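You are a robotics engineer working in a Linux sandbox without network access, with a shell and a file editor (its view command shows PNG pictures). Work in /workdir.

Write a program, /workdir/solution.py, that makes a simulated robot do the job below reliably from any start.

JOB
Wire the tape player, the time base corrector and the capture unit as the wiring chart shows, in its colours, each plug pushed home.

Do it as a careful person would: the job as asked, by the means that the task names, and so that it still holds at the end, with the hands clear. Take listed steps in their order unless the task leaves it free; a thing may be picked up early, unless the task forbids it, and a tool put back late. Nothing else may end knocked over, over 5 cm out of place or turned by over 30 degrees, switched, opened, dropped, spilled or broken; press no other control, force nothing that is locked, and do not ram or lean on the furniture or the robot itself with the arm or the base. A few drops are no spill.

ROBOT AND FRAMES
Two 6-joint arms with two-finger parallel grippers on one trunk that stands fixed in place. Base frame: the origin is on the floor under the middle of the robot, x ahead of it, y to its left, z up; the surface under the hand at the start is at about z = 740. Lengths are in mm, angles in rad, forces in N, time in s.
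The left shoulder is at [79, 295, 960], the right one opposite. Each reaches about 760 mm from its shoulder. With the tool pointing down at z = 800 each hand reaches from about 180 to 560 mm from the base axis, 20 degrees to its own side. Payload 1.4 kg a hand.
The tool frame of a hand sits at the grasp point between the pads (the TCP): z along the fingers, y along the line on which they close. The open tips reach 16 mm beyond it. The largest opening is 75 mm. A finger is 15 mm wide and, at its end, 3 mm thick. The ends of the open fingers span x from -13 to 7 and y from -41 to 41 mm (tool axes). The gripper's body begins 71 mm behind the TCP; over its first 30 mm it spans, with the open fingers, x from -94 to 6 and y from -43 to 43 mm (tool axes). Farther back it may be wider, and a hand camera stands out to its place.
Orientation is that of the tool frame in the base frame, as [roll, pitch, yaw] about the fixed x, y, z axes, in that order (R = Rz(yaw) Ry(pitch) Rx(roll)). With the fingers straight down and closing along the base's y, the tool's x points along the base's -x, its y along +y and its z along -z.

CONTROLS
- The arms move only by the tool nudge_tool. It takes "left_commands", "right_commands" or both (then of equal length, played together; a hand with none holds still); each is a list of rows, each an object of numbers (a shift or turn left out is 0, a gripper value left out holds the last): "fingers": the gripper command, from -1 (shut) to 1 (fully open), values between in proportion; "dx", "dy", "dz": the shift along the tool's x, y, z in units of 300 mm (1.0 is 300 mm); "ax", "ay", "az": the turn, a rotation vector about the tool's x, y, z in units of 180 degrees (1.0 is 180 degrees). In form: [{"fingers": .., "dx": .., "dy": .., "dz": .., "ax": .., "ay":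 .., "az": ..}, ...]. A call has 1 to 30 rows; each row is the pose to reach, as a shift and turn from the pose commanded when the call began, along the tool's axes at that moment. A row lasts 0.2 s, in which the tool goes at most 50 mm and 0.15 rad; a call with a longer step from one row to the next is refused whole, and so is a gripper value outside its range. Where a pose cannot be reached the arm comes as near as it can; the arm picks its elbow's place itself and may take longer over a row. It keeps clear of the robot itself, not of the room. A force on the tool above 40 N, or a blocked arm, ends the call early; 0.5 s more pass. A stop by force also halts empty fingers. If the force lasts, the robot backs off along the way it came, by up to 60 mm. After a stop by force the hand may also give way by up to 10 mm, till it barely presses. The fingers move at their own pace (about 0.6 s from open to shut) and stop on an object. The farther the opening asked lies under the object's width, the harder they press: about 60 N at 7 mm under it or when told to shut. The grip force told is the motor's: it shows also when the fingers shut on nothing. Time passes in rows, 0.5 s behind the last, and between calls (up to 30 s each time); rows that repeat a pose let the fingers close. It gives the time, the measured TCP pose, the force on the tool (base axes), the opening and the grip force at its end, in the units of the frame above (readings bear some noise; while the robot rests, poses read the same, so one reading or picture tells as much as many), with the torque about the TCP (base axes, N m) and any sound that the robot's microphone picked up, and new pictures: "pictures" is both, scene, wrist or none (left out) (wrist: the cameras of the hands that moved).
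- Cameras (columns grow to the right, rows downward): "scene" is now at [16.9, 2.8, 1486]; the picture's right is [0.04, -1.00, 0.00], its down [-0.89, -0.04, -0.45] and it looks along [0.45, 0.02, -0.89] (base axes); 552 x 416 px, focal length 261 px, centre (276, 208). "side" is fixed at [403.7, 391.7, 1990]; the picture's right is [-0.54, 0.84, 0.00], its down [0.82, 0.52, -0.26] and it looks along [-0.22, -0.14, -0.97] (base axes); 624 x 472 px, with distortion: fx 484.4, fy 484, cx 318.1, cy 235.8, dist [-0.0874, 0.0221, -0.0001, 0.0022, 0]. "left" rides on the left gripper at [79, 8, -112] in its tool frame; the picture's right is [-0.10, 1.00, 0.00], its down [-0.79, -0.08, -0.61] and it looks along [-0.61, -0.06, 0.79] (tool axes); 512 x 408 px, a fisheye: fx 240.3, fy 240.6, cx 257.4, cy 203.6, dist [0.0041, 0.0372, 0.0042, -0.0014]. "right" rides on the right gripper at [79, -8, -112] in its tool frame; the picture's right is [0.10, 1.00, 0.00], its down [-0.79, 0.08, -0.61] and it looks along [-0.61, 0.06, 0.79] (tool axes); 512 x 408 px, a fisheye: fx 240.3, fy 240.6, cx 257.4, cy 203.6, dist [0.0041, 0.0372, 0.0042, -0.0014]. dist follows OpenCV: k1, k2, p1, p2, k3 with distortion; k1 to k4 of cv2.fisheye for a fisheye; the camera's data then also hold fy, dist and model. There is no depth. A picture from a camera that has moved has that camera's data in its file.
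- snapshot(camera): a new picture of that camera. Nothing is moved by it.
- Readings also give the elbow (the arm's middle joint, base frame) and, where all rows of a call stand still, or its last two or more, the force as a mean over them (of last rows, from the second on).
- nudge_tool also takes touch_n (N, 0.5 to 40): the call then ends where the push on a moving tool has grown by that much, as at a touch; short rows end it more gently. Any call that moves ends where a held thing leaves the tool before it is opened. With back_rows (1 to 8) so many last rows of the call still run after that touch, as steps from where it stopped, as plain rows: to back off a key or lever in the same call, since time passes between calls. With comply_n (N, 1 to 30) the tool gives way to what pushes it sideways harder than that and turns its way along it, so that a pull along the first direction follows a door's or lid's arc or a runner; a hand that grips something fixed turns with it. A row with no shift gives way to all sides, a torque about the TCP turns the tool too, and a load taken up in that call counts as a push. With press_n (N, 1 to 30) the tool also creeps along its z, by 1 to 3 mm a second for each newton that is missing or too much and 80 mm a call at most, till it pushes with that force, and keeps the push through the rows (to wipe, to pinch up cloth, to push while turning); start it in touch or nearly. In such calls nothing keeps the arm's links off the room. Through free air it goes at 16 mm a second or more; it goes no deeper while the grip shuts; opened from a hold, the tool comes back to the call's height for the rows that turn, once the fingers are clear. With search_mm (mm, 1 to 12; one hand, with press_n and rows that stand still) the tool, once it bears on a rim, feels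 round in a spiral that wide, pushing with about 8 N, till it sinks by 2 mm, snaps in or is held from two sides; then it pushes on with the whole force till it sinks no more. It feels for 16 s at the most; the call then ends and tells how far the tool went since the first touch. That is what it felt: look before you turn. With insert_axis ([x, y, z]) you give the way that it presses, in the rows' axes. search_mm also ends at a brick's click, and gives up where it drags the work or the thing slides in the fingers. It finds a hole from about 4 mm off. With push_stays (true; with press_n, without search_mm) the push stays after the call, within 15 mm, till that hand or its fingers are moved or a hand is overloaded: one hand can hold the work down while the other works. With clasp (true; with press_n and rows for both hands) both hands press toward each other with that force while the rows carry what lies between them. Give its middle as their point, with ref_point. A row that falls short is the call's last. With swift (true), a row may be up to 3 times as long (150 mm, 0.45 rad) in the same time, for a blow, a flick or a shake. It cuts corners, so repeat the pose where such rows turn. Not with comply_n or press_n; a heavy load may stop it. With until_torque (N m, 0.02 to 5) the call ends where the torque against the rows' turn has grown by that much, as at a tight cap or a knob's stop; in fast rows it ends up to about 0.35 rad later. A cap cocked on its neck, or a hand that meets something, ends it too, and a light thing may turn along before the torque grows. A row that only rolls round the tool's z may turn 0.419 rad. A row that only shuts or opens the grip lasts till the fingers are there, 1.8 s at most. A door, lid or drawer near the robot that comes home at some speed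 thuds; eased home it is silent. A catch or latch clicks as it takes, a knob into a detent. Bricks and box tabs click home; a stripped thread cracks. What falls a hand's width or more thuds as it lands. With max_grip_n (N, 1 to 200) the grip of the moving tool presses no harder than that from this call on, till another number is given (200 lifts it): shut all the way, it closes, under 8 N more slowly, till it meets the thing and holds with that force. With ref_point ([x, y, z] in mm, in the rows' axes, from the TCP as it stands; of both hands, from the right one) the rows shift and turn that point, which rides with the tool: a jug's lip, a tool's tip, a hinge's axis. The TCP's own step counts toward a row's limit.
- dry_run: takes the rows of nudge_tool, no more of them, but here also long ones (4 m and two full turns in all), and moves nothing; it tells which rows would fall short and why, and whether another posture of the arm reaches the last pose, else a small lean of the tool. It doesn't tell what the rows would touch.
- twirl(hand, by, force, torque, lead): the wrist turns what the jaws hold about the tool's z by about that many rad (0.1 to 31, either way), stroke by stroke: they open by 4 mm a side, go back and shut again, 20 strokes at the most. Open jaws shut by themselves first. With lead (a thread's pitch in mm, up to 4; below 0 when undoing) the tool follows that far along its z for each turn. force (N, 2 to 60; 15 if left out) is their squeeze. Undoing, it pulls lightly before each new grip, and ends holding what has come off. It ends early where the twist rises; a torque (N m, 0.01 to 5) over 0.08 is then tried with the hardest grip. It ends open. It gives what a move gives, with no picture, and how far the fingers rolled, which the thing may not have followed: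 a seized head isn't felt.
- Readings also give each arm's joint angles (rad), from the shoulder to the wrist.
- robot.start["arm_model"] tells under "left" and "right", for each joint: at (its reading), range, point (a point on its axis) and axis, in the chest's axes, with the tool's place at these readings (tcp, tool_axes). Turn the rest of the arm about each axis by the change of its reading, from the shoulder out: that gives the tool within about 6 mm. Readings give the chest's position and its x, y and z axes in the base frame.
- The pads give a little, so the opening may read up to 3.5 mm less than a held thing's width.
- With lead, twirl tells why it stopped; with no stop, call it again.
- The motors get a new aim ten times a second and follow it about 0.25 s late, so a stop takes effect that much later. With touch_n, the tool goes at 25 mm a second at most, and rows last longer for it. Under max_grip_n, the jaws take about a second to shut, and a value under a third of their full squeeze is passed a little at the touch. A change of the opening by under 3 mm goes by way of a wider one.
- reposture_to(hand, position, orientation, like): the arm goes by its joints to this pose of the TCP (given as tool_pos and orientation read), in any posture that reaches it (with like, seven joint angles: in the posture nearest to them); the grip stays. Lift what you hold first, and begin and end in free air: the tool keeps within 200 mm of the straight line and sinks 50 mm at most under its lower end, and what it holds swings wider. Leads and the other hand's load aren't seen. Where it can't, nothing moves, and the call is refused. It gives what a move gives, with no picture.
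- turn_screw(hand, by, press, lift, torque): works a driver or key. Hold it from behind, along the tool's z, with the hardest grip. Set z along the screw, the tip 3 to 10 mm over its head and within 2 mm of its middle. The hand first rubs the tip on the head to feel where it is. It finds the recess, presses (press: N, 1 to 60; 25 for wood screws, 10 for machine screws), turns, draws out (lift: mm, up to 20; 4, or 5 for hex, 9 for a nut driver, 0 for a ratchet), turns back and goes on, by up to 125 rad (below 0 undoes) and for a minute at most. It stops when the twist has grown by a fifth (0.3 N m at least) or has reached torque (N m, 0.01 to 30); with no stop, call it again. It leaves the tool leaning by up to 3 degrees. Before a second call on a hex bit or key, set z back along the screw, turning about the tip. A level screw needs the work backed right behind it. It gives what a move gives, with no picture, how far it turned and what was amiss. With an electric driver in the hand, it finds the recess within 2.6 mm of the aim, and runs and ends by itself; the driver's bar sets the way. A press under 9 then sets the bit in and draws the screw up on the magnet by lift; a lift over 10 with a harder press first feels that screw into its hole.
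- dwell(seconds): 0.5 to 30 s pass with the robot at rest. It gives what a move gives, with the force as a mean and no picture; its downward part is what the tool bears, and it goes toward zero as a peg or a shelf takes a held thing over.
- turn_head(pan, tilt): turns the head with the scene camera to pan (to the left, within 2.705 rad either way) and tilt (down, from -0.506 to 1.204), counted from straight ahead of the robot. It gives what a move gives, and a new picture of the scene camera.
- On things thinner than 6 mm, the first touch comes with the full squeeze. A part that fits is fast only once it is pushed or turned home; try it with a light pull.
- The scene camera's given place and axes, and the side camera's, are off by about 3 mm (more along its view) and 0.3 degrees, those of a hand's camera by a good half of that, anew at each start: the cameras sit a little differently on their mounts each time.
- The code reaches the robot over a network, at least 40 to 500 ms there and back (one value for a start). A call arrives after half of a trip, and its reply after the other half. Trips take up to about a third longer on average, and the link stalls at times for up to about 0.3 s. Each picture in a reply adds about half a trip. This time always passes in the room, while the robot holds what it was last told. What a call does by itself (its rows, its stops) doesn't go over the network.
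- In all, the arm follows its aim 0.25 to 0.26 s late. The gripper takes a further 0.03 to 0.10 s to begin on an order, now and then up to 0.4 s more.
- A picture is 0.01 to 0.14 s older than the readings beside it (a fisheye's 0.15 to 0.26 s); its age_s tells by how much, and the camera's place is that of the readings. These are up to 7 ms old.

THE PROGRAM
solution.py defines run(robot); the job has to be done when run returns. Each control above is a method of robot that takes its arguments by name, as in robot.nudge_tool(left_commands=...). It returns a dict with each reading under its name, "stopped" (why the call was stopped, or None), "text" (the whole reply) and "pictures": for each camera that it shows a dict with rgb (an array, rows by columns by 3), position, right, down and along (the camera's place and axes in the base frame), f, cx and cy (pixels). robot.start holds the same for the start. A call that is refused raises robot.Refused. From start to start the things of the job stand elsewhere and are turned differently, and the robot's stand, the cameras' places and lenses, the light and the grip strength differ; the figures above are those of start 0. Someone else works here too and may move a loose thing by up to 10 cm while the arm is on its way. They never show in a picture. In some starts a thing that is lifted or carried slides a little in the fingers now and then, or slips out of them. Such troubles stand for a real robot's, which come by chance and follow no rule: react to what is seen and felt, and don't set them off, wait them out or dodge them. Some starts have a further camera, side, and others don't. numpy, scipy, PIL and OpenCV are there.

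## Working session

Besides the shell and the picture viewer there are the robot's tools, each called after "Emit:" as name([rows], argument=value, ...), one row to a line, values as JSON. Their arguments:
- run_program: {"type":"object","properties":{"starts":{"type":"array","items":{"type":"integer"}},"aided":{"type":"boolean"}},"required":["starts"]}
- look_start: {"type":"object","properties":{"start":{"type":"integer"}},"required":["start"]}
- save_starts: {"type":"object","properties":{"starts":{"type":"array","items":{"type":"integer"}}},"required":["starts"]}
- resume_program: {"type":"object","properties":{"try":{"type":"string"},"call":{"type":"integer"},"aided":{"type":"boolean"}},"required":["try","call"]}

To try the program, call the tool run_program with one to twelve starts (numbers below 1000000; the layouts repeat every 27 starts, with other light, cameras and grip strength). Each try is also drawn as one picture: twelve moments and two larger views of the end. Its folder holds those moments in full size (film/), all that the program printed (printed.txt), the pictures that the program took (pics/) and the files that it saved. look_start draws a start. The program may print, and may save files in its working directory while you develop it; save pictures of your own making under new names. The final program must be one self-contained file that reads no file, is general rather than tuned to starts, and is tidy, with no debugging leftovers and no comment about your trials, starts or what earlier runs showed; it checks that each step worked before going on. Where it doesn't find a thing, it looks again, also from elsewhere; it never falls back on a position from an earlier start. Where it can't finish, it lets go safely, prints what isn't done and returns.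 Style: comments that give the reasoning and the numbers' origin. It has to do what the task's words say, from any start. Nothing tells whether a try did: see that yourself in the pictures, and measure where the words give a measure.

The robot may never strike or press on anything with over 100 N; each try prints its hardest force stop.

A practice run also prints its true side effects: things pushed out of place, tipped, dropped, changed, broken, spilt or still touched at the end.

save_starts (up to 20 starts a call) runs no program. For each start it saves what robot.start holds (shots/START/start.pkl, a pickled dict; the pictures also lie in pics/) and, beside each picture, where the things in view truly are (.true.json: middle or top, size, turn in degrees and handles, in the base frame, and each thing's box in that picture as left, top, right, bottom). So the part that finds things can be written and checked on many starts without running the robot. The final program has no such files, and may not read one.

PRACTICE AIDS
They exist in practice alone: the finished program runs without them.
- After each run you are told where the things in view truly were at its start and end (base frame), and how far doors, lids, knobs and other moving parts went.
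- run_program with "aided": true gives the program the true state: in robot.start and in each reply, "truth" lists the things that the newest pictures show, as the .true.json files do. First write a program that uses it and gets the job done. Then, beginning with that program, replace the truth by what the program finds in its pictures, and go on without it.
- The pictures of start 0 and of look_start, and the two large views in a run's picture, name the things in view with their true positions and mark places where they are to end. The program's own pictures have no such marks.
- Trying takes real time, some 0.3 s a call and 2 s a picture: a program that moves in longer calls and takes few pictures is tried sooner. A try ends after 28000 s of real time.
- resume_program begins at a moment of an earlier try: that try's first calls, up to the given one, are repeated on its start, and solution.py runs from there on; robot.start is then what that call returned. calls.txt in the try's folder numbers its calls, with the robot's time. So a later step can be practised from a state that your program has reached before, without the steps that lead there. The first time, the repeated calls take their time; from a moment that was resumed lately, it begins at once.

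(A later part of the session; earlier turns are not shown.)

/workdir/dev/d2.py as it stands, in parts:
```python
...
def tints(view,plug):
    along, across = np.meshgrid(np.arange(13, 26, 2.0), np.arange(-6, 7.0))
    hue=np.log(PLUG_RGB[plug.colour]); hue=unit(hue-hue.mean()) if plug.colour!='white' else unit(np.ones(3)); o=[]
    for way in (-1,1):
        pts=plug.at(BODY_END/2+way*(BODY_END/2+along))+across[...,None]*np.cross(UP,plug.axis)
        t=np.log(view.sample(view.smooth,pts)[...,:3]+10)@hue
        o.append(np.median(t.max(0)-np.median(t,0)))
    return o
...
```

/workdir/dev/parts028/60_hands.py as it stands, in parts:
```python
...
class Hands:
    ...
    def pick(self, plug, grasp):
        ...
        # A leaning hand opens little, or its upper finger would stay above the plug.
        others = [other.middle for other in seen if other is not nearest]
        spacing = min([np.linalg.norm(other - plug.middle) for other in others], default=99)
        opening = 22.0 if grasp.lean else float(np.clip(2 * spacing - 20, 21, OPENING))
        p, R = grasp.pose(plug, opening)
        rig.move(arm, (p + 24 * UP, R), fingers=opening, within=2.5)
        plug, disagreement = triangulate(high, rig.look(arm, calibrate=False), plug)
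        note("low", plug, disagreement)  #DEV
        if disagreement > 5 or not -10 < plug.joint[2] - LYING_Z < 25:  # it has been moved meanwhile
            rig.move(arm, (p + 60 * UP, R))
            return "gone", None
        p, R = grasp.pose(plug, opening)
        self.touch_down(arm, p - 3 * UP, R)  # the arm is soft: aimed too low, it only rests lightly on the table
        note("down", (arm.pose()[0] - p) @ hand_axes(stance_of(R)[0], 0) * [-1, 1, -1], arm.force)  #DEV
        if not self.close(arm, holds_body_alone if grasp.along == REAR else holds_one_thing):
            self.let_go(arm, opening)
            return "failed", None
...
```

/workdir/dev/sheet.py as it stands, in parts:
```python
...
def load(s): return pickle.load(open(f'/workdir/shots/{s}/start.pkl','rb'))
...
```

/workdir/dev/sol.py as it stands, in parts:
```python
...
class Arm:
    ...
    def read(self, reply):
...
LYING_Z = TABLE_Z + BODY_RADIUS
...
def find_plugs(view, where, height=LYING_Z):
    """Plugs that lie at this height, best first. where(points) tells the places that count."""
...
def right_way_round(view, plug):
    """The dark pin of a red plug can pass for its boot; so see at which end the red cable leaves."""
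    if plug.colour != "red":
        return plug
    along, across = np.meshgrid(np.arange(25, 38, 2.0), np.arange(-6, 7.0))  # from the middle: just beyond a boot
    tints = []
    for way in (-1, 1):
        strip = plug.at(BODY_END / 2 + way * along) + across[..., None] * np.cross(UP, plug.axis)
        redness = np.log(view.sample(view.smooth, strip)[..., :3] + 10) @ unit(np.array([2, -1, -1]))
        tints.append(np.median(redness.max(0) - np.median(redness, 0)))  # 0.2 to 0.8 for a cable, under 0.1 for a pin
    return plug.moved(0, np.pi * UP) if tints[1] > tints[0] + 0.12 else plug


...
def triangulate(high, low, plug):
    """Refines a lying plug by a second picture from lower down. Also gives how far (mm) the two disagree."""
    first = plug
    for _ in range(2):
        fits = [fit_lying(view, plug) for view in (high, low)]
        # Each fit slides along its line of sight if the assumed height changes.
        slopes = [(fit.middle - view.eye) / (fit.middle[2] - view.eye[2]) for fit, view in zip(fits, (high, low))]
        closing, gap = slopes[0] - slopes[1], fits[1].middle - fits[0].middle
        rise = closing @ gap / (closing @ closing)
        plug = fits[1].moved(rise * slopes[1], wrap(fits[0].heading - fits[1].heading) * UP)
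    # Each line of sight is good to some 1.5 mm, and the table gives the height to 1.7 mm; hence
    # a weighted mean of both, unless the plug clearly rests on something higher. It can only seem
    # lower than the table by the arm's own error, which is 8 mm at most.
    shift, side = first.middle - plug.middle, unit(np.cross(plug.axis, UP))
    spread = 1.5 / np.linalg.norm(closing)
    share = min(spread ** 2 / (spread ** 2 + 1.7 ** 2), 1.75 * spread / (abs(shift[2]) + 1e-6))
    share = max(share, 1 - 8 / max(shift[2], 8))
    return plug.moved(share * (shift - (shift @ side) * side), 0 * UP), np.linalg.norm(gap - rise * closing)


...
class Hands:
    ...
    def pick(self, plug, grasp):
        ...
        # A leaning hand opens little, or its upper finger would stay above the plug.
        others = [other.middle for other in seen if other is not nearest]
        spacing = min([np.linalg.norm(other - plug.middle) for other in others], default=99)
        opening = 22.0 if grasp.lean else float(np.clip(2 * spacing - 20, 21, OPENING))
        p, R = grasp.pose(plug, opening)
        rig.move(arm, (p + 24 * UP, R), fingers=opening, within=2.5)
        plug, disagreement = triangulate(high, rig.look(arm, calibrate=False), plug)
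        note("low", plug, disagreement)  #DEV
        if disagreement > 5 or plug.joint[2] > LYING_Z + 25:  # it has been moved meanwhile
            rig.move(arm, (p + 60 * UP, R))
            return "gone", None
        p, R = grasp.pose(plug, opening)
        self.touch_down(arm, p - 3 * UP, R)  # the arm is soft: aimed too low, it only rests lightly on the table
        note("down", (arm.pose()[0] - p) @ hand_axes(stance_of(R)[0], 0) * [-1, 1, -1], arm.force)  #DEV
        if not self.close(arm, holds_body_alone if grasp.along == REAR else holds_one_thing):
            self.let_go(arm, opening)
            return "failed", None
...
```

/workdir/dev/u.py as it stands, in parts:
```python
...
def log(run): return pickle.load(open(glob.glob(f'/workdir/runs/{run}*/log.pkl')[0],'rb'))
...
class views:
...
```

View /workdir/dev/v/vw.png

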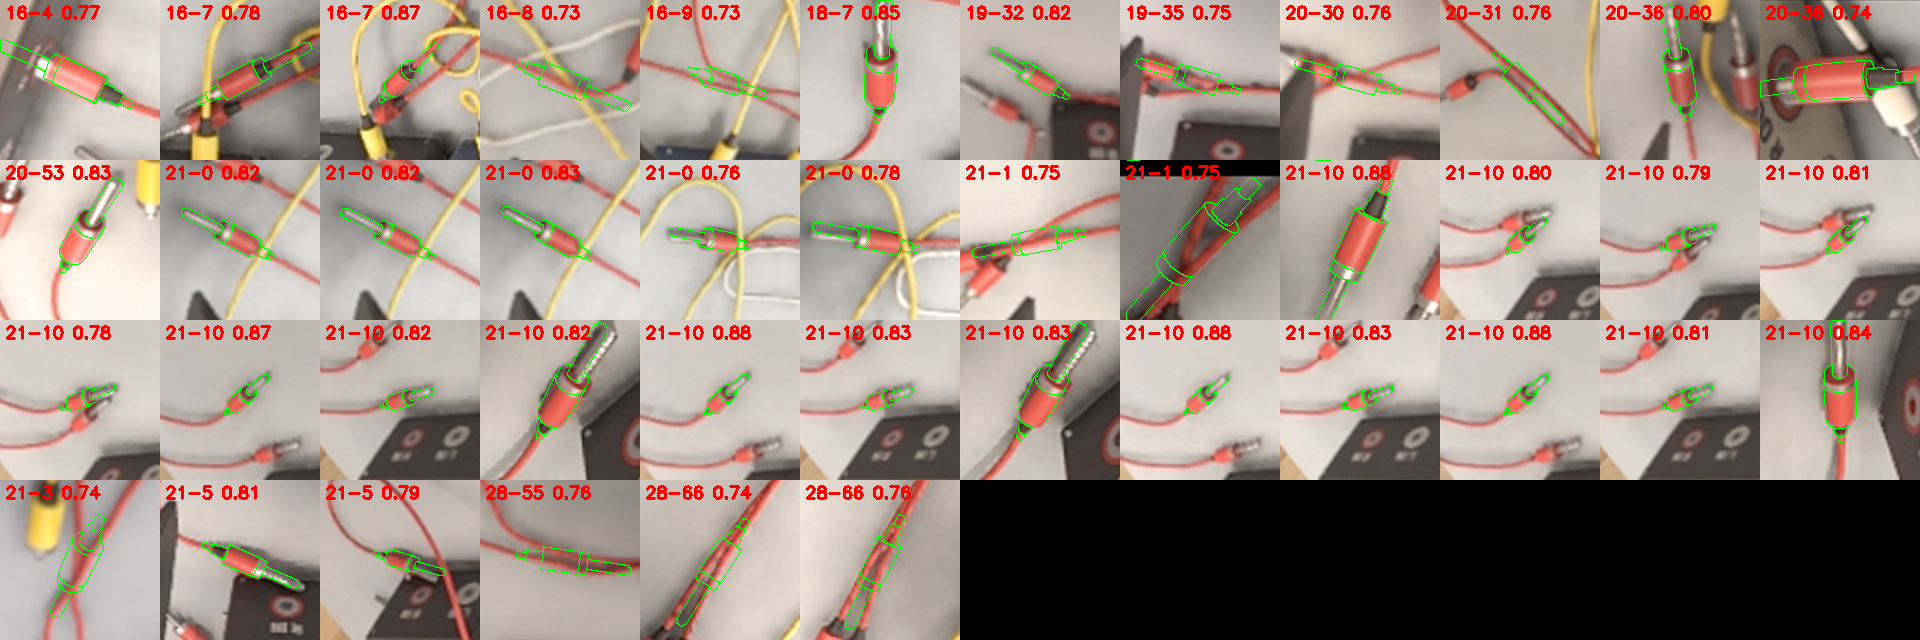

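```bash
cd /workdir/dev; diff <(sed -n '/^def triangulate/,$p' parts019/40_plug.py) <(sed -n '/^def triangulate/,$p' parts028/40_plug.py); grep -h "\] low" ../runs/02[018]_*/notes.txt | sed 's/.*<[a-z]* \[ *//; s/\].*//' | awk '{print $3}' | sort -n | awk '{a[NR]=$1} END{print NR,a[1],a[2],a[3],a[int(NR/2)],a[NR-2],a[NR-1],a[NR]}'
```

```text
11,12c11,12
<     # The two lines of sight fix the height to some 2 mm, and so does the table that the plug lies
<     # on; hence a mean of both, unless the plug clearly rests on something higher.
---
>     # Each line of sight is good to some 1.5 mm, and the table gives the height to 1.7 mm; hence
>     # a weighted mean of both, unless the plug clearly rests on something higher.
14c14,15
<     share = min(0.6, 3.5 / (abs(shift[2]) + 1e-6))
---
>     spread = 1.5 / np.linalg.norm(closing)
>     share = min(spread ** 2 / (spread ** 2 + 1.7 ** 2), 1.75 * spread / (abs(shift[2]) + 1e-6))
417 741.6 742.4 742.8 746.8 752.7 753.3 755.
```

```bash
cd /workdir/dev; python - <<'E'
def sub(f,a,b):
    s=open(f).read(); assert s.count(a)==1,(f,a,s.count(a)); open(f,'w').write(s.replace(a,b))
P='parts/40_plug.py'
sub(P,''' It can only seem
    # lower than the table by the arm's own error, which is 8 mm at most.
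''','\n')
sub(P,'''    share = max(share, 1 - 8 / max(shift[2], 8))
''','')
sub(P,"if tints[1] > tints[0] + 0.12 else","if tints[0] < 0.15 < tints[1] else")
sub('parts/60_hands.py',"if disagreement > 5 or plug.joint[2] > LYING_Z + 25:","if disagreement > 5 or not -10 < plug.joint[2] - LYING_Z < 25:")
E
diff -r parts028 parts; python build.py --lib; python d3.py | head -1; python - <<'E'
from u import *
import sol
from sol import *
L=pickle.load(open('/workdir/runs/021_start0/log.pkl','rb')); V=views(L)
print([p for p in find_plugs(V[46],lambda p:(p[:,0]<420)&(p[:,0]>200)) if p.score>.75])
E
python build.py --final; cp ../solution.py final029.py; awk 'length>120' ../solution.py; grep -n "DEV\|note(\|probe(\|_LOG\|_tb" ../solution.py; python -c "
import ast;ast.parse(open('../solution.py').read())"; wc ../solution.py; python -c "print([(n,n%27) for n in (81,83,84,87,89,90,91,92,95,98,99,103)])"
```

```text
diff -r parts028/40_plug.py parts/40_plug.py
150c150,163
<     return [plug for plug in distinct(plugs, 12) if plug.score > 0.55]
---
>     return [right_way_round(view, plug) for plug in distinct(plugs, 12) if plug.score > 0.55]
> 
> 
> def right_way_round(view, plug):
>     """The dark pin of a red plug can pass for its boot; so see at which end the red cable leaves."""
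>     if plug.colour != "red":
>         return plug
>     along, across = np.meshgrid(np.arange(25, 38, 2.0), np.arange(-6, 7.0))  # from the middle: just beyond a boot
>     tints = []
>     for way in (-1, 1):
>         strip = plug.at(BODY_END / 2 + way * along) + across[..., None] * np.cross(UP, plug.axis)
>         redness = np.log(view.sample(view.smooth, strip)[..., :3] + 10) @ unit(np.array([2, -1, -1]))
>         tints.append(np.median(redness.max(0) - np.median(redness, 0)))  # 0.2 to 0.8 for a cable, under 0.1 for a pin
>     return plug.moved(0, np.pi * UP) if tints[0] < 0.15 < tints[1] else plug
diff -r parts028/60_hands.py parts/60_hands.py
33a34,40
> def confirms(seen, planned):
>     """Whether a close picture shows the plug planned for. A weak sighting will do where the first one was strong."""
>     in_place = np.linalg.norm(seen.middle - planned.middle) < 8
>     score = max(seen.score, in_place * (seen.score + planned.score) / 2)
>     return seen.colour == planned.colour and seen.axis @ planned.axis > 0.8 and score > SURE
> 
> 
100,101c107
<         same = [other for other in seen
<                 if other.colour == plug.colour and other.axis @ plug.axis > 0.8 and other.score > SURE]
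---
>         same = [other for other in seen if confirms(other, plug)]
881 32
[<red [ 293.1 -112.5  747. ] h-112.9 p0.0 s0.91>, <red [341.8 -96.8 747. ] h-114.3 p0.0 s0.82>]
 1809 12149 92194 ../solution.py
[(81, 0), (83, 2), (84, 3), (87, 6), (89, 8), (90, 9), (91, 10), (92, 11), (95, 14), (98, 17), (99, 18), (103, 22)]
```

```bash
cd /workdir/dev; rm -rf parts029; cp -r parts parts029
```

```text
(no output)
```

Emit:
run_program(starts=[81,83,84,87,89,90,91,92,95,98,99,103])

```text
start 81: the program ran to its end; ended at 1182 s after 542 calls; force stops 0; side effects: none; picture: runs/029_start81/film.png
truly, at the start (base frame, mm): white lead middle [275.0, 184.0, 744.0]; white plug middle [213.0, 368.0, 747.0], turned 13.0 degrees; white plug middle [255.0, 374.0, 747.0], turned 14.0 degrees; red lead middle [344.0, 38.0, 743.0]; red plug middle [286.0, -145.0, 747.0], turned -12.0 degrees; red plug middle [327.0, -155.0, 747.0], turned 162.0 degrees; yellow lead middle [315.0, 137.0, 743.0]; yellow plug middle [303.0, 267.0, 747.0], turned -2.0 degrees; yellow plug middle [340.0, 249.0, 747.0], turned -166.0 degrees; yellow lead middle [296.0, -243.0, 743.0]; yellow plug middle [312.0, -365.0, 747.0], turned 28.0 degrees; yellow plug middle [352.0, -353.0, 747.0], turned -171.0 degrees
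truly, at the end (base frame, mm): white lead middle [293.0, 70.0, 760.0]; white plug middle [431.0, 320.0, 776.0], turned -91.0 degrees; white plug middle [431.0, -170.0, 776.0], turned -89.0 degrees; red lead middle [306.0, 22.0, 762.0]; red plug middle [431.0, -221.0, 776.0], turned 90.0 degrees; red plug middle [431.0, 270.0, 776.0], turned 90.0 degrees; yellow lead middle [307.0, 75.0, 755.0]; yellow plug middle [421.0, 158.0, 776.0], turned -85.0 degrees; yellow plug middle [420.0, -11.0, 776.0], turned 100.0 degrees; yellow lead middle [306.0, -20.0, 757.0]; yellow plug middle [421.0, -107.0, 776.0], turned -88.0 degrees; yellow plug middle [421.0, 61.0, 776.0], turned -94.0 degrees; wiring chart middle [330.0, 689.0, 873.0], turned -77.0 degrees
All four leads are plugged home.

start 83: the program ran to its end; ended at 1070 s after 521 calls; force stops 0; side effects: none; picture: runs/029_start83/film.png
truly, at the start (base frame, mm): white lead middle [177.0, 263.0, 624.0]; white plug middle [247.0, 358.0, 751.0], turned -139.0 degrees; white plug middle [272.0, 309.0, 751.0], turned -79.0 degrees; red lead middle [407.0, -53.0, 742.0]; red plug middle [389.0, -245.0, 747.0], turned 21.0 degrees; red plug middle [431.0, -245.0, 747.0], turned 149.0 degrees; yellow lead middle [375.0, 214.0, 743.0]; yellow plug middle [408.0, 332.0, 747.0], turned -8.0 degrees; yellow plug middle [446.0, 314.0, 747.0], turned 146.0 degrees; yellow lead middle [366.0, -223.0, 743.0]; yellow plug middle [362.0, -334.0, 747.0], turned -9.0 degrees; yellow plug middle [403.0, -343.0, 747.0], turned 163.0 degrees
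truly, at the end (base frame, mm): white lead middle [348.0, 65.0, 756.0]; white plug middle [481.0, 320.0, 776.0], turned -89.0 degrees; white plug middle [481.0, -170.0, 776.0], turned 91.0 degrees; red lead middle [349.0, 32.0, 757.0]; red plug middle [481.0, -221.0, 776.0], turned -93.0 degrees; red plug middle [481.0, 270.0, 776.0], turned -90.0 degrees; yellow lead middle [357.0, 74.0, 756.0]; yellow plug middle [471.0, 158.0, 776.0], turned -87.0 degrees; yellow plug middle [471.0, -11.0, 776.0], turned -78.0 degrees; yellow lead middle [361.0, -43.0, 756.0]; yellow plug middle [471.0, -107.0, 776.0], turned -86.0 degrees; yellow plug middle [471.0, 61.0, 776.0], turned -84.0 degrees; wiring chart middle [375.0, 685.0, 873.0], turned -78.0 degrees
All four leads are plugged home.

start 84: the program ran to its end; ended at 937 s after 427 calls; force stops 0; side effects: none; picture: runs/029_start84/film.png
truly, at the start (base frame, mm): white lead middle [296.0, 28.0, 743.0]; white plug middle [252.0, 217.0, 747.0], turned 176.0 degrees; white plug middle [292.0, 220.0, 747.0], turned 173.0 degrees; red lead middle [345.0, -286.0, 742.0]; red plug middle [446.0, -451.0, 747.0], turned 53.0 degrees; red plug middle [479.0, -425.0, 747.0], turned -176.0 degrees; yellow lead middle [348.0, 103.0, 744.0]; yellow plug middle [386.0, 220.0, 747.0], turned -28.0 degrees; yellow plug middle [423.0, 201.0, 747.0], turned -29.0 degrees; yellow lead middle [312.0, -278.0, 743.0]; yellow plug middle [318.0, -401.0, 747.0], turned 20.0 degrees; yellow plug middle [358.0, -392.0, 747.0], turned -174.0 degrees
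truly, at the end (base frame, mm): white lead middle [345.0, -34.0, 767.0]; white plug middle [481.0, 220.0, 776.0], turned -90.0 degrees; white plug middle [481.0, -270.0, 776.0], turned 90.0 degrees; red lead middle [354.0, -80.0, 762.0]; red plug middle [481.0, 170.0, 776.0], turned -91.0 degrees; red plug middle [481.0, -321.0, 776.0], turned -86.0 degrees; yellow lead middle [358.0, -24.0, 754.0]; yellow plug middle [471.0, 58.0, 776.0], turned -93.0 degrees; yellow plug middle [471.0, -111.0, 776.0], turned -91.0 degrees; yellow lead middle [356.0, -121.0, 757.0]; yellow plug middle [470.0, -207.0, 776.0], turned -87.0 degrees; yellow plug middle [471.0, -39.0, 776.0], turned -69.0 degrees; wiring chart middle [374.0, 614.0, 873.0], turned -78.0 degrees
All four leads are plugged home.

start 87: the program ran to its end; ended at 1361 s after 553 calls; force stops 0; side effects: none; picture: runs/029_start87/film.png
truly, at the start (base frame, mm): white lead middle [304.0, 80.0, 742.0]; white plug middle [304.0, 273.0, 747.0], turned 168.0 degrees; white plug middle [346.0, 269.0, 747.0], turned 169.0 degrees; red lead middle [406.0, 22.0, 743.0]; red plug middle [400.0, -171.0, 747.0], turned -57.0 degrees; red plug middle [442.0, -168.0, 747.0], turned 149.0 degrees; yellow lead middle [485.0, 116.0, 743.0]; yellow plug middle [444.0, 232.0, 747.0], turned 27.0 degrees; yellow plug middle [485.0, 239.0, 747.0], turned -179.0 degrees; yellow lead middle [397.0, -208.0, 743.0]; yellow plug middle [356.0, -325.0, 747.0], turned 6.0 degrees; yellow plug middle [398.0, -331.0, 747.0], turned 160.0 degrees
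truly, at the end (base frame, mm): white lead middle [398.0, 66.0, 755.0]; white plug middle [531.0, 320.0, 776.0], turned -93.0 degrees; white plug middle [531.0, -170.0, 776.0], turned 90.0 degrees; red lead middle [401.0, 31.0, 753.0]; red plug middle [531.0, -221.0, 776.0], turned 93.0 degrees; red plug middle [531.0, 270.0, 776.0], turned -89.0 degrees; yellow lead middle [426.0, 110.0, 761.0]; yellow plug middle [521.0, -11.0, 776.0], turned 90.0 degrees; yellow plug middle [521.0, 158.0, 775.0], turned -94.0 degrees; yellow lead middle [405.0, -22.0, 763.0]; yellow plug middle [521.0, -107.0, 776.0], turned -86.0 degrees; yellow plug middle [521.0, 61.0, 776.0], turned 90.0 degrees; wiring chart middle [434.0, 684.0, 873.0], turned -78.0 degrees
All four leads are plugged home.

start 89: the program ran to its end; ended at 1124 s after 502 calls; force stops 0; side effects: none; picture: runs/029_start89/film.png
truly, at the start (base frame, mm): white lead middle [289.0, 43.0, 742.0]; white plug middle [224.0, 225.0, 747.0], turned -175.0 degrees; white plug middle [265.0, 235.0, 747.0], turned -171.0 degrees; red lead middle [385.0, -260.0, 743.0]; red plug middle [386.0, -434.0, 747.0], turned -16.0 degrees; red plug middle [396.0, -453.0, 747.0], turned -27.0 degrees; yellow lead middle [375.0, 25.0, 743.0]; yellow plug middle [333.0, 140.0, 747.0], turned 28.0 degrees; yellow plug middle [374.0, 148.0, 747.0], turned -179.0 degrees; yellow lead middle [227.0, -363.0, 743.0]; yellow plug middle [271.0, -478.0, 747.0], turned 39.0 degrees; yellow plug middle [307.0, -457.0, 747.0], turned -156.0 degrees
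truly, at the end (base frame, mm): white lead middle [301.0, -89.0, 757.0]; white plug middle [431.0, -320.0, 776.0], turned 90.0 degrees; white plug middle [431.0, 170.0, 776.0], turned -89.0 degrees; red lead middle [294.0, -130.0, 751.0]; red plug middle [431.0, -371.0, 776.0], turned 88.0 degrees; red plug middle [431.0, 120.0, 776.0], turned -90.0 degrees; yellow lead middle [308.0, -77.0, 755.0]; yellow plug middle [421.0, 8.0, 776.0], turned -90.0 degrees; yellow plug middle [421.0, -161.0, 776.0], turned -89.0 degrees; yellow lead middle [306.0, -169.0, 757.0]; yellow plug middle [421.0, -257.0, 776.0], turned -93.0 degrees; yellow plug middle [421.0, -89.0, 776.0], turned 93.0 degrees; wiring chart middle [327.0, 538.0, 873.0], turned -78.0 degrees
All four leads are plugged home.

start 90: the program ran to its end; ended at 1567 s after 733 calls; force stops 0; side effects: none; picture: runs/029_start90/film.png
truly, at the start (base frame, mm): white lead middle [377.0, 153.0, 744.0]; white plug middle [318.0, 337.0, 747.0], turned 7.0 degrees; white plug middle [360.0, 345.0, 747.0], turned 11.0 degrees; red lead middle [459.0, 63.0, 742.0]; red plug middle [421.0, -123.0, 747.0], turned 1.0 degrees; red plug middle [463.0, -131.0, 747.0], turned 2.0 degrees; yellow lead middle [412.0, 141.0, 745.0]; yellow plug middle [445.0, 262.0, 747.0], turned -26.0 degrees; yellow plug middle [483.0, 239.0, 747.0], turned -21.0 degrees; yellow lead middle [434.0, -200.0, 743.0]; yellow plug middle [427.0, -292.0, 747.0], turned -30.0 degrees; yellow plug middle [462.0, -315.0, 747.0], turned 142.0 degrees
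truly, at the end (base frame, mm): white lead middle [473.0, 153.0, 757.0]; white plug middle [531.0, 370.0, 776.0], turned -89.0 degrees; white plug middle [531.0, -120.0, 776.0], turned -90.0 degrees; red lead middle [431.0, 79.0, 754.0]; red plug middle [531.0, -171.0, 776.0], turned 92.0 degrees; red plug middle [531.0, 320.0, 776.0], turned -90.0 degrees; yellow lead middle [449.0, 180.0, 764.0]; yellow plug middle [520.0, 208.0, 775.0], turned -96.0 degrees; yellow plug middle [521.0, 39.0, 776.0], turned -119.0 degrees; yellow lead middle [415.0, 26.0, 770.0]; yellow plug middle [521.0, -57.0, 776.0], turned -102.0 degrees; yellow plug middle [521.0, 111.0, 776.0], turned -85.0 degrees; wiring chart middle [434.0, 734.0, 873.0], turned -78.0 degrees
All four leads are plugged home.

start 91: the program ran to its end; ended at 988 s after 477 calls; force stops 0; side effects: none; picture: runs/029_start91/film.png
truly, at the start (base frame, mm): white lead middle [275.0, 112.0, 742.0]; white plug middle [277.0, 305.0, 747.0], turned 166.0 degrees; white plug middle [319.0, 300.0, 747.0], turned 169.0 degrees; red lead middle [443.0, -74.0, 742.0]; red plug middle [411.0, -250.0, 747.0], turned -16.0 degrees; red plug middle [449.0, -267.0, 747.0], turned 152.0 degrees; yellow lead middle [367.0, 250.0, 743.0]; yellow plug middle [376.0, 373.0, 747.0], turned 11.0 degrees; yellow plug middle [417.0, 362.0, 747.0], turned 155.0 degrees; yellow lead middle [368.0, -163.0, 743.0]; yellow plug middle [322.0, -278.0, 747.0], turned -4.0 degrees; yellow plug middle [363.0, -287.0, 747.0], turned 161.0 degrees
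truly, at the end (base frame, mm): white lead middle [342.0, 63.0, 755.0]; white plug middle [481.0, 320.0, 776.0], turned -1.0 degrees; white plug middle [481.0, -170.0, 776.0], turned -90.0 degrees; red lead middle [345.0, 31.0, 755.0]; red plug middle [481.0, 270.0, 776.0], turned -70.0 degrees; red plug middle [481.0, -221.0, 776.0], turned -88.0 degrees; yellow lead middle [358.0, 75.0, 757.0]; yellow plug middle [471.0, 158.0, 776.0], turned -86.0 degrees; yellow plug middle [471.0, -11.0, 776.0], turned 88.0 degrees; yellow lead middle [357.0, -16.0, 756.0]; yellow plug middle [471.0, -107.0, 776.0], turned -94.0 degrees; yellow plug middle [471.0, 61.0, 776.0], turned 92.0 degrees; wiring chart middle [384.0, 684.0, 873.0], turned -78.0 degrees
All four leads are plugged home.

start 92: the program ran to its end; ended at 830 s after 395 calls; force stops 0; side effects: none; picture: runs/029_start92/film.png
truly, at the start (base frame, mm): white lead middle [324.0, 93.0, 742.0]; white plug middle [270.0, 279.0, 747.0], turned -177.0 degrees; white plug middle [311.0, 286.0, 747.0], turned -175.0 degrees; red lead middle [454.0, -245.0, 742.0]; red plug middle [424.0, -435.0, 747.0], turned 136.0 degrees; red plug middle [465.0, -437.0, 747.0], turned 173.0 degrees; yellow lead middle [396.0, 131.0, 743.0]; yellow plug middle [354.0, 246.0, 747.0], turned 28.0 degrees; yellow plug middle [396.0, 253.0, 747.0], turned -179.0 degrees; yellow lead middle [271.0, -236.0, 743.0]; yellow plug middle [258.0, -358.0, 747.0], turned 11.0 degrees; yellow plug middle [299.0, -356.0, 747.0], turned 177.0 degrees
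truly, at the end (base frame, mm): white lead middle [351.0, -45.0, 761.0]; white plug middle [481.0, 220.0, 776.0], turned -94.0 degrees; white plug middle [481.0, -270.0, 776.0], turned 90.0 degrees; red lead middle [368.0, -75.0, 759.0]; red plug middle [481.0, 170.0, 776.0], turned -90.0 degrees; red plug middle [481.0, -321.0, 776.0], turned -90.0 degrees; yellow lead middle [358.0, -24.0, 754.0]; yellow plug middle [471.0, 58.0, 776.0], turned -93.0 degrees; yellow plug middle [471.0, -111.0, 776.0], turned -86.0 degrees; yellow lead middle [359.0, -130.0, 761.0]; yellow plug middle [471.0, -39.0, 776.0], turned -73.0 degrees; yellow plug middle [471.0, -207.0, 776.0], turned 87.0 degrees; wiring chart middle [384.0, 584.0, 873.0], turned -78.0 degrees
All four leads are plugged home.

start 95: the program ran to its end; ended at 1084 s after 476 calls; force stops 0; side effects: none; picture: runs/029_start95/film.png
truly, at the start (base frame, mm): white lead middle [372.0, 37.0, 742.0]; white plug middle [270.0, 201.0, 747.0], turned -166.0 degrees; white plug middle [308.0, 220.0, 747.0], turned -161.0 degrees; red lead middle [413.0, -202.0, 744.0]; red plug middle [397.0, -383.0, 747.0], turned -10.0 degrees; red plug middle [437.0, -395.0, 747.0], turned 163.0 degrees; yellow lead middle [459.0, 182.0, 743.0]; yellow plug middle [430.0, 301.0, 747.0], turned 21.0 degrees; yellow plug middle [472.0, 304.0, 747.0], turned 175.0 degrees; yellow lead middle [436.0, -346.0, 743.0]; yellow plug middle [393.0, -462.0, 747.0], turned -3.0 degrees; yellow plug middle [434.0, -470.0, 747.0], turned 163.0 degrees
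truly, at the end (base frame, mm): white lead middle [347.0, -33.0, 754.0]; white plug middle [481.0, 220.0, 776.0], turned 90.0 degrees; white plug middle [481.0, -270.0, 776.0], turned -90.0 degrees; red lead middle [348.0, -71.0, 756.0]; red plug middle [481.0, 170.0, 776.0], turned 88.0 degrees; red plug middle [481.0, -321.0, 776.0], turned -85.0 degrees; yellow lead middle [367.0, -21.0, 759.0]; yellow plug middle [471.0, -111.0, 776.0], turned -90.0 degrees; yellow plug middle [471.0, 57.0, 776.0], turned 89.0 degrees; yellow lead middle [357.0, -124.0, 755.0]; yellow plug middle [471.0, -207.0, 776.0], turned -94.0 degrees; yellow plug middle [471.0, -39.0, 776.0], turned -91.0 degrees; wiring chart middle [383.0, 603.0, 873.0], turned -79.0 degrees
All four leads are plugged home.

start 98: the program ran to its end; ended at 1254 s after 562 calls; force stops 0; side effects: none; picture: runs/029_start98/film.png
truly, at the start (base frame, mm): white lead middle [284.0, -13.0, 742.0]; white plug middle [215.0, 168.0, 747.0], turned -172.0 degrees; white plug middle [256.0, 179.0, 747.0], turned -170.0 degrees; red lead middle [339.0, -327.0, 742.0]; red plug middle [426.0, -500.0, 747.0], turned 175.0 degrees; red plug middle [461.0, -477.0, 747.0], turned -151.0 degrees; yellow lead middle [353.0, 128.0, 743.0]; yellow plug middle [319.0, 246.0, 747.0], turned 24.0 degrees; yellow plug middle [361.0, 251.0, 747.0], turned 178.0 degrees; yellow lead middle [232.0, -353.0, 743.0]; yellow plug middle [288.0, -463.0, 747.0], turned 44.0 degrees; yellow plug middle [322.0, -438.0, 747.0], turned -150.0 degrees
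truly, at the end (base frame, mm): white lead middle [298.0, -87.0, 754.0]; white plug middle [431.0, 170.0, 776.0], turned 92.0 degrees; white plug middle [430.0, -320.0, 776.0], turned -90.0 degrees; red lead middle [306.0, -118.0, 757.0]; red plug middle [431.0, 120.0, 776.0], turned -90.0 degrees; red plug middle [431.0, -371.0, 776.0], turned 91.0 degrees; yellow lead middle [308.0, -86.0, 755.0]; yellow plug middle [421.0, 8.0, 776.0], turned -88.0 degrees; yellow plug middle [421.0, -161.0, 776.0], turned -88.0 degrees; yellow lead middle [306.0, -173.0, 756.0]; yellow plug middle [420.0, -257.0, 776.0], turned -86.0 degrees; yellow plug middle [421.0, -89.0, 776.0], turned -91.0 degrees; wiring chart middle [325.0, 526.0, 873.0], turned -78.0 degrees
All four leads are plugged home.

start 99: the program ran to its end; ended at 1144 s after 539 calls; force stops 0; side effects: none; picture: runs/029_start99/film.png
truly, at the start (base frame, mm): white lead middle [278.0, 9.0, 743.0]; white plug middle [254.0, 202.0, 747.0], turned 179.0 degrees; white plug middle [297.0, 199.0, 747.0], turned -176.0 degrees; red lead middle [339.0, -136.0, 743.0]; red plug middle [365.0, -327.0, 747.0], turned 13.0 degrees; red plug middle [407.0, -317.0, 747.0], turned 15.0 degrees; yellow lead middle [384.0, 80.0, 743.0]; yellow plug middle [402.0, 202.0, 747.0], turned -1.0 degrees; yellow plug middle [442.0, 189.0, 747.0], turned 153.0 degrees; yellow lead middle [363.0, -404.0, 743.0]; yellow plug middle [366.0, -518.0, 747.0], turned -1.0 degrees; yellow plug middle [407.0, -522.0, 747.0], turned 172.0 degrees
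truly, at the end (base frame, mm): white lead middle [343.0, -86.0, 754.0]; white plug middle [481.0, 170.0, 776.0], turned -91.0 degrees; white plug middle [481.0, -320.0, 776.0], turned -90.0 degrees; red lead middle [348.0, -117.0, 754.0]; red plug middle [481.0, -371.0, 776.0], turned -90.0 degrees; red plug middle [481.0, 120.0, 776.0], turned -93.0 degrees; yellow lead middle [357.0, -77.0, 756.0]; yellow plug middle [471.0, 8.0, 776.0], turned -88.0 degrees; yellow plug middle [471.0, -161.0, 776.0], turned -97.0 degrees; yellow lead middle [357.0, -182.0, 757.0]; yellow plug middle [471.0, -257.0, 776.0], turned -90.0 degrees; yellow plug middle [471.0, -89.0, 776.0], turned 95.0 degrees; wiring chart middle [385.0, 513.0, 873.0], turned -79.0 degrees
All four leads are plugged home.

start 103: the program ran to its end; ended at 999 s after 468 calls; force stops 0; side effects: none; picture: runs/029_start103/film.png
truly, at the start (base frame, mm): white lead middle [175.0, 83.0, 626.0]; white plug middle [256.0, 180.0, 748.0], turned -49.0 degrees; white plug middle [262.0, 148.0, 747.0], turned -51.0 degrees; red lead middle [387.0, -230.0, 742.0]; red plug middle [432.0, -418.0, 747.0], turned 162.0 degrees; red plug middle [472.0, -403.0, 747.0], turned -164.0 degrees; yellow lead middle [426.0, 107.0, 743.0]; yellow plug middle [366.0, 214.0, 747.0], turned 37.0 degrees; yellow plug middle [406.0, 228.0, 747.0], turned -169.0 degrees; yellow lead middle [238.0, -135.0, 742.0]; yellow plug middle [274.0, -254.0, 747.0], turned -154.0 degrees; yellow plug middle [311.0, -235.0, 747.0], turned -154.0 degrees
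truly, at the end (base frame, mm): white lead middle [345.0, -34.0, 753.0]; white plug middle [481.0, 220.0, 776.0], turned 63.0 degrees; white plug middle [481.0, -270.0, 776.0], turned -90.0 degrees; red lead middle [349.0, -71.0, 757.0]; red plug middle [480.0, -321.0, 776.0], turned 88.0 degrees; red plug middle [481.0, 170.0, 776.0], turned 90.0 degrees; yellow lead middle [358.0, -26.0, 755.0]; yellow plug middle [471.0, 58.0, 776.0], turned -86.0 degrees; yellow plug middle [471.0, -111.0, 776.0], turned -97.0 degrees; yellow lead middle [398.0, -137.0, 759.0]; yellow plug middle [471.0, -39.0, 776.0], turned -90.0 degrees; yellow plug middle [471.0, -207.0, 776.0], turned 90.0 degrees; wiring chart middle [381.0, 565.0, 873.0], turned -77.0 degrees
All four leads are plugged home.
```

```bash
cd /workdir/dev; cmp ../solution.py final029.py && echo same; ls ../runs/029_start90 ../runs/029_start90/film; cat fp.py fs.py; grep -c . ../runs/029_start90/calls.txt; grep -il "thud\|pop\|crack" ../runs/029_*/*.txt
```

```text
same
../runs/029_start90:
calls.txt
film
film.png
pics
printed.txt
solution.py

../runs/029_start90/film:
00_0s.png
01_61s.png
02_101s.png
03_173s.png
04_244s.png
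05_379s.png
06_525s.png
07_767s.png
08_899s.png
09_1113s.png
10_1305s.png
11_1567s.png
# fp.py RUN from to [cols scale]: contact sheet of the program's pictures number from..to
import sys,glob,cv2,numpy as np
r=sys.argv[1]; a,b=int(sys.argv[2]),int(sys.argv[3]); n=int(sys.argv[4]) if len(sys.argv)>4 else 3; sc=float(sys.argv[5]) if len(sys.argv)>5 else 1
fs=sorted(f for f in glob.glob(f'/workdir/runs/{r}/pics/*.png') if '/000_' not in f)
ts=[l.split()[:2] for l in open(f'/workdir/runs/{r}/calls.txt') if 'snapshot' in l]
ims=[]
for k in range(a,b+1):
    im=cv2.resize(cv2.imread(fs[k-1]),None,fx=sc,fy=sc,interpolation=cv2.INTER_AREA); cv2.putText(im,f'{k} c{ts[k-1][0]} {ts[k-1][1]}s {fs[k-1].split("_")[-1][0]}',(5,18),0,0.55,(0,255,0),2); ims.append(im)
while len(ims)%n: ims.append(ims[0]*0)
cv2.imwrite('/workdir/dev/v/fp.png',np.vstack([np.hstack(ims[i:i+n]) for i in range(0,len(ims),n)]))
# fs.py RUN.. : top-down survey pictures of final-build runs (nominal camera pose)
from u import *
import sys,re,sol
rows=pickle.load(open('rows27.pkl','rb')); ims=[];lab=[]
for r in sys.argv[1:]:
    X,Y,_=rows[int(re.search(r'start(\d+)',r).group(1))%27]
    fs=sorted((f for f in glob.glob(f'/workdir/runs/{r}/pics/*.png') if '/000_' not in f),key=lambda f:int(os.path.basename(f).split('_')[0]))
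    ts=[l.split()[:2] for l in open(f'/workdir/runs/{r}/calls.txt') if 'snapshot' in l]
    for k,f in enumerate(fs):
        p=json.load(open(f[:-4]+'.json')); p=p.get('camera',p)
        if k<2 or p['position'][2]<995 or abs(p['right'][0])>.25: continue
        p['rgb']=cv2.imread(f)[:,:,::-1].copy(); p['position']=np.array(p['position'])
        ims.append(rect(p,[X,Y+270,742],[0,-1,0],[-1,0,0],(-160,760),(-60,300),2.6)); lab.append(f'{r[9:]} #{k+1} {ts[k][1]}s')
sheet(ims,'fp.png',5,lab)
733
```

View /workdir/runs/029_start90/film.png

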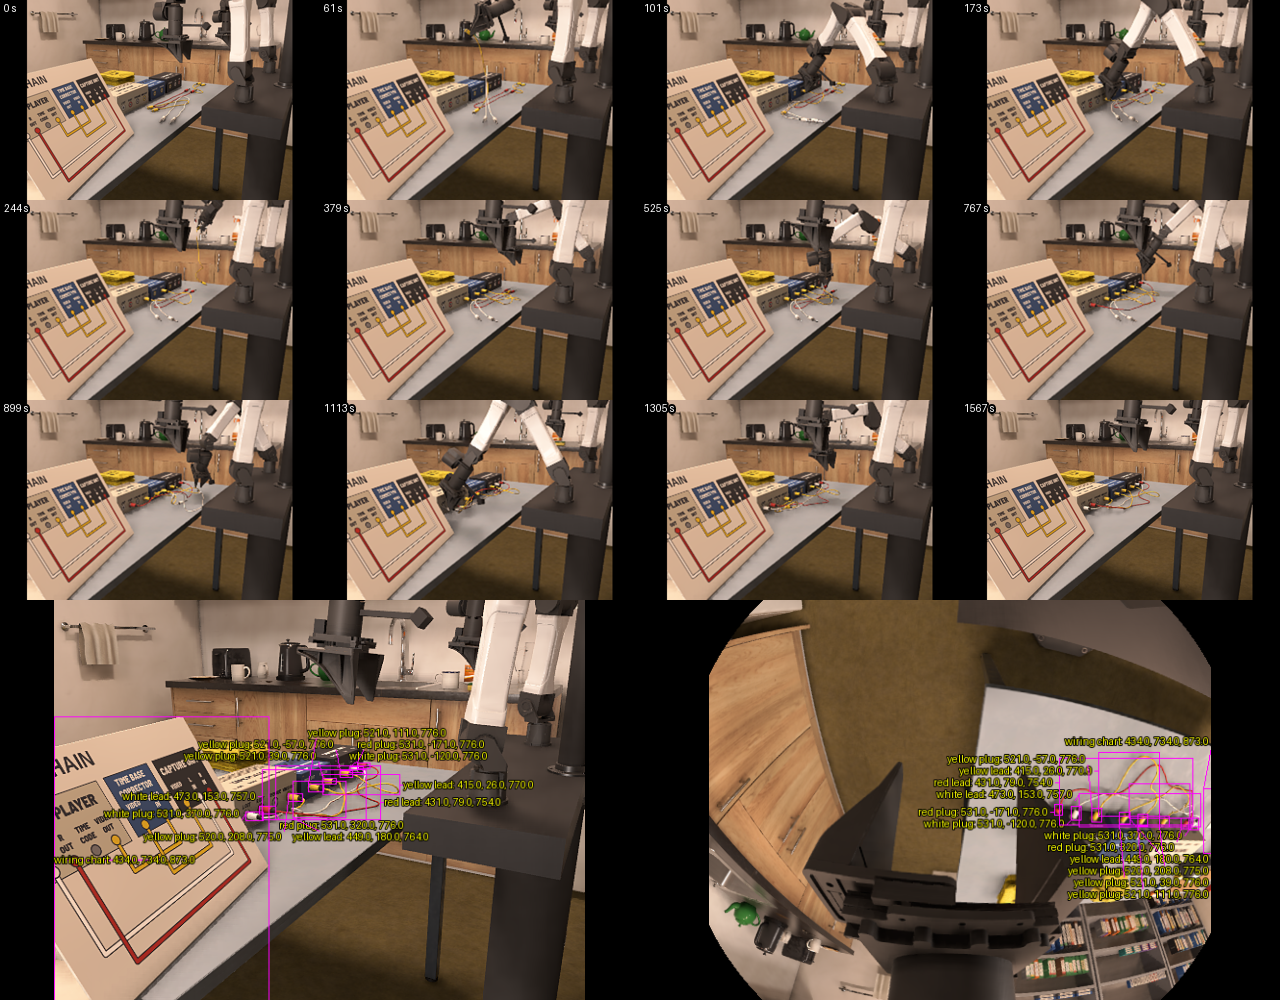

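```bash
cd /workdir/dev; python fs.py 029_start90; python -c "
import cv2; print(cv2.imread('v/fp.png').shape)"; cat ../runs/029_start90/printed.txt
```

```text
(556, 1770, 3)
All four leads are plugged home.
```

View /workdir/dev/v/fp.png

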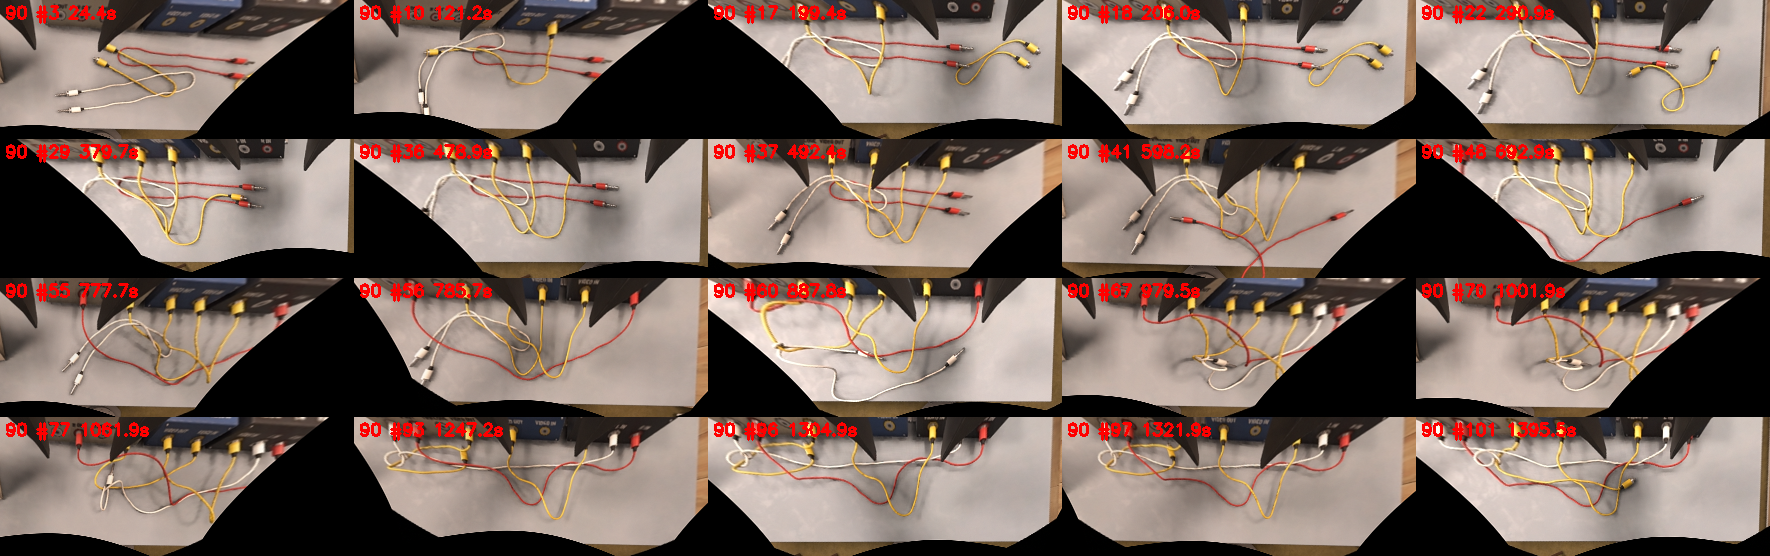

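```bash
cd /workdir/dev; cmp ../solution.py final029.py && echo same
```

```text
same
```

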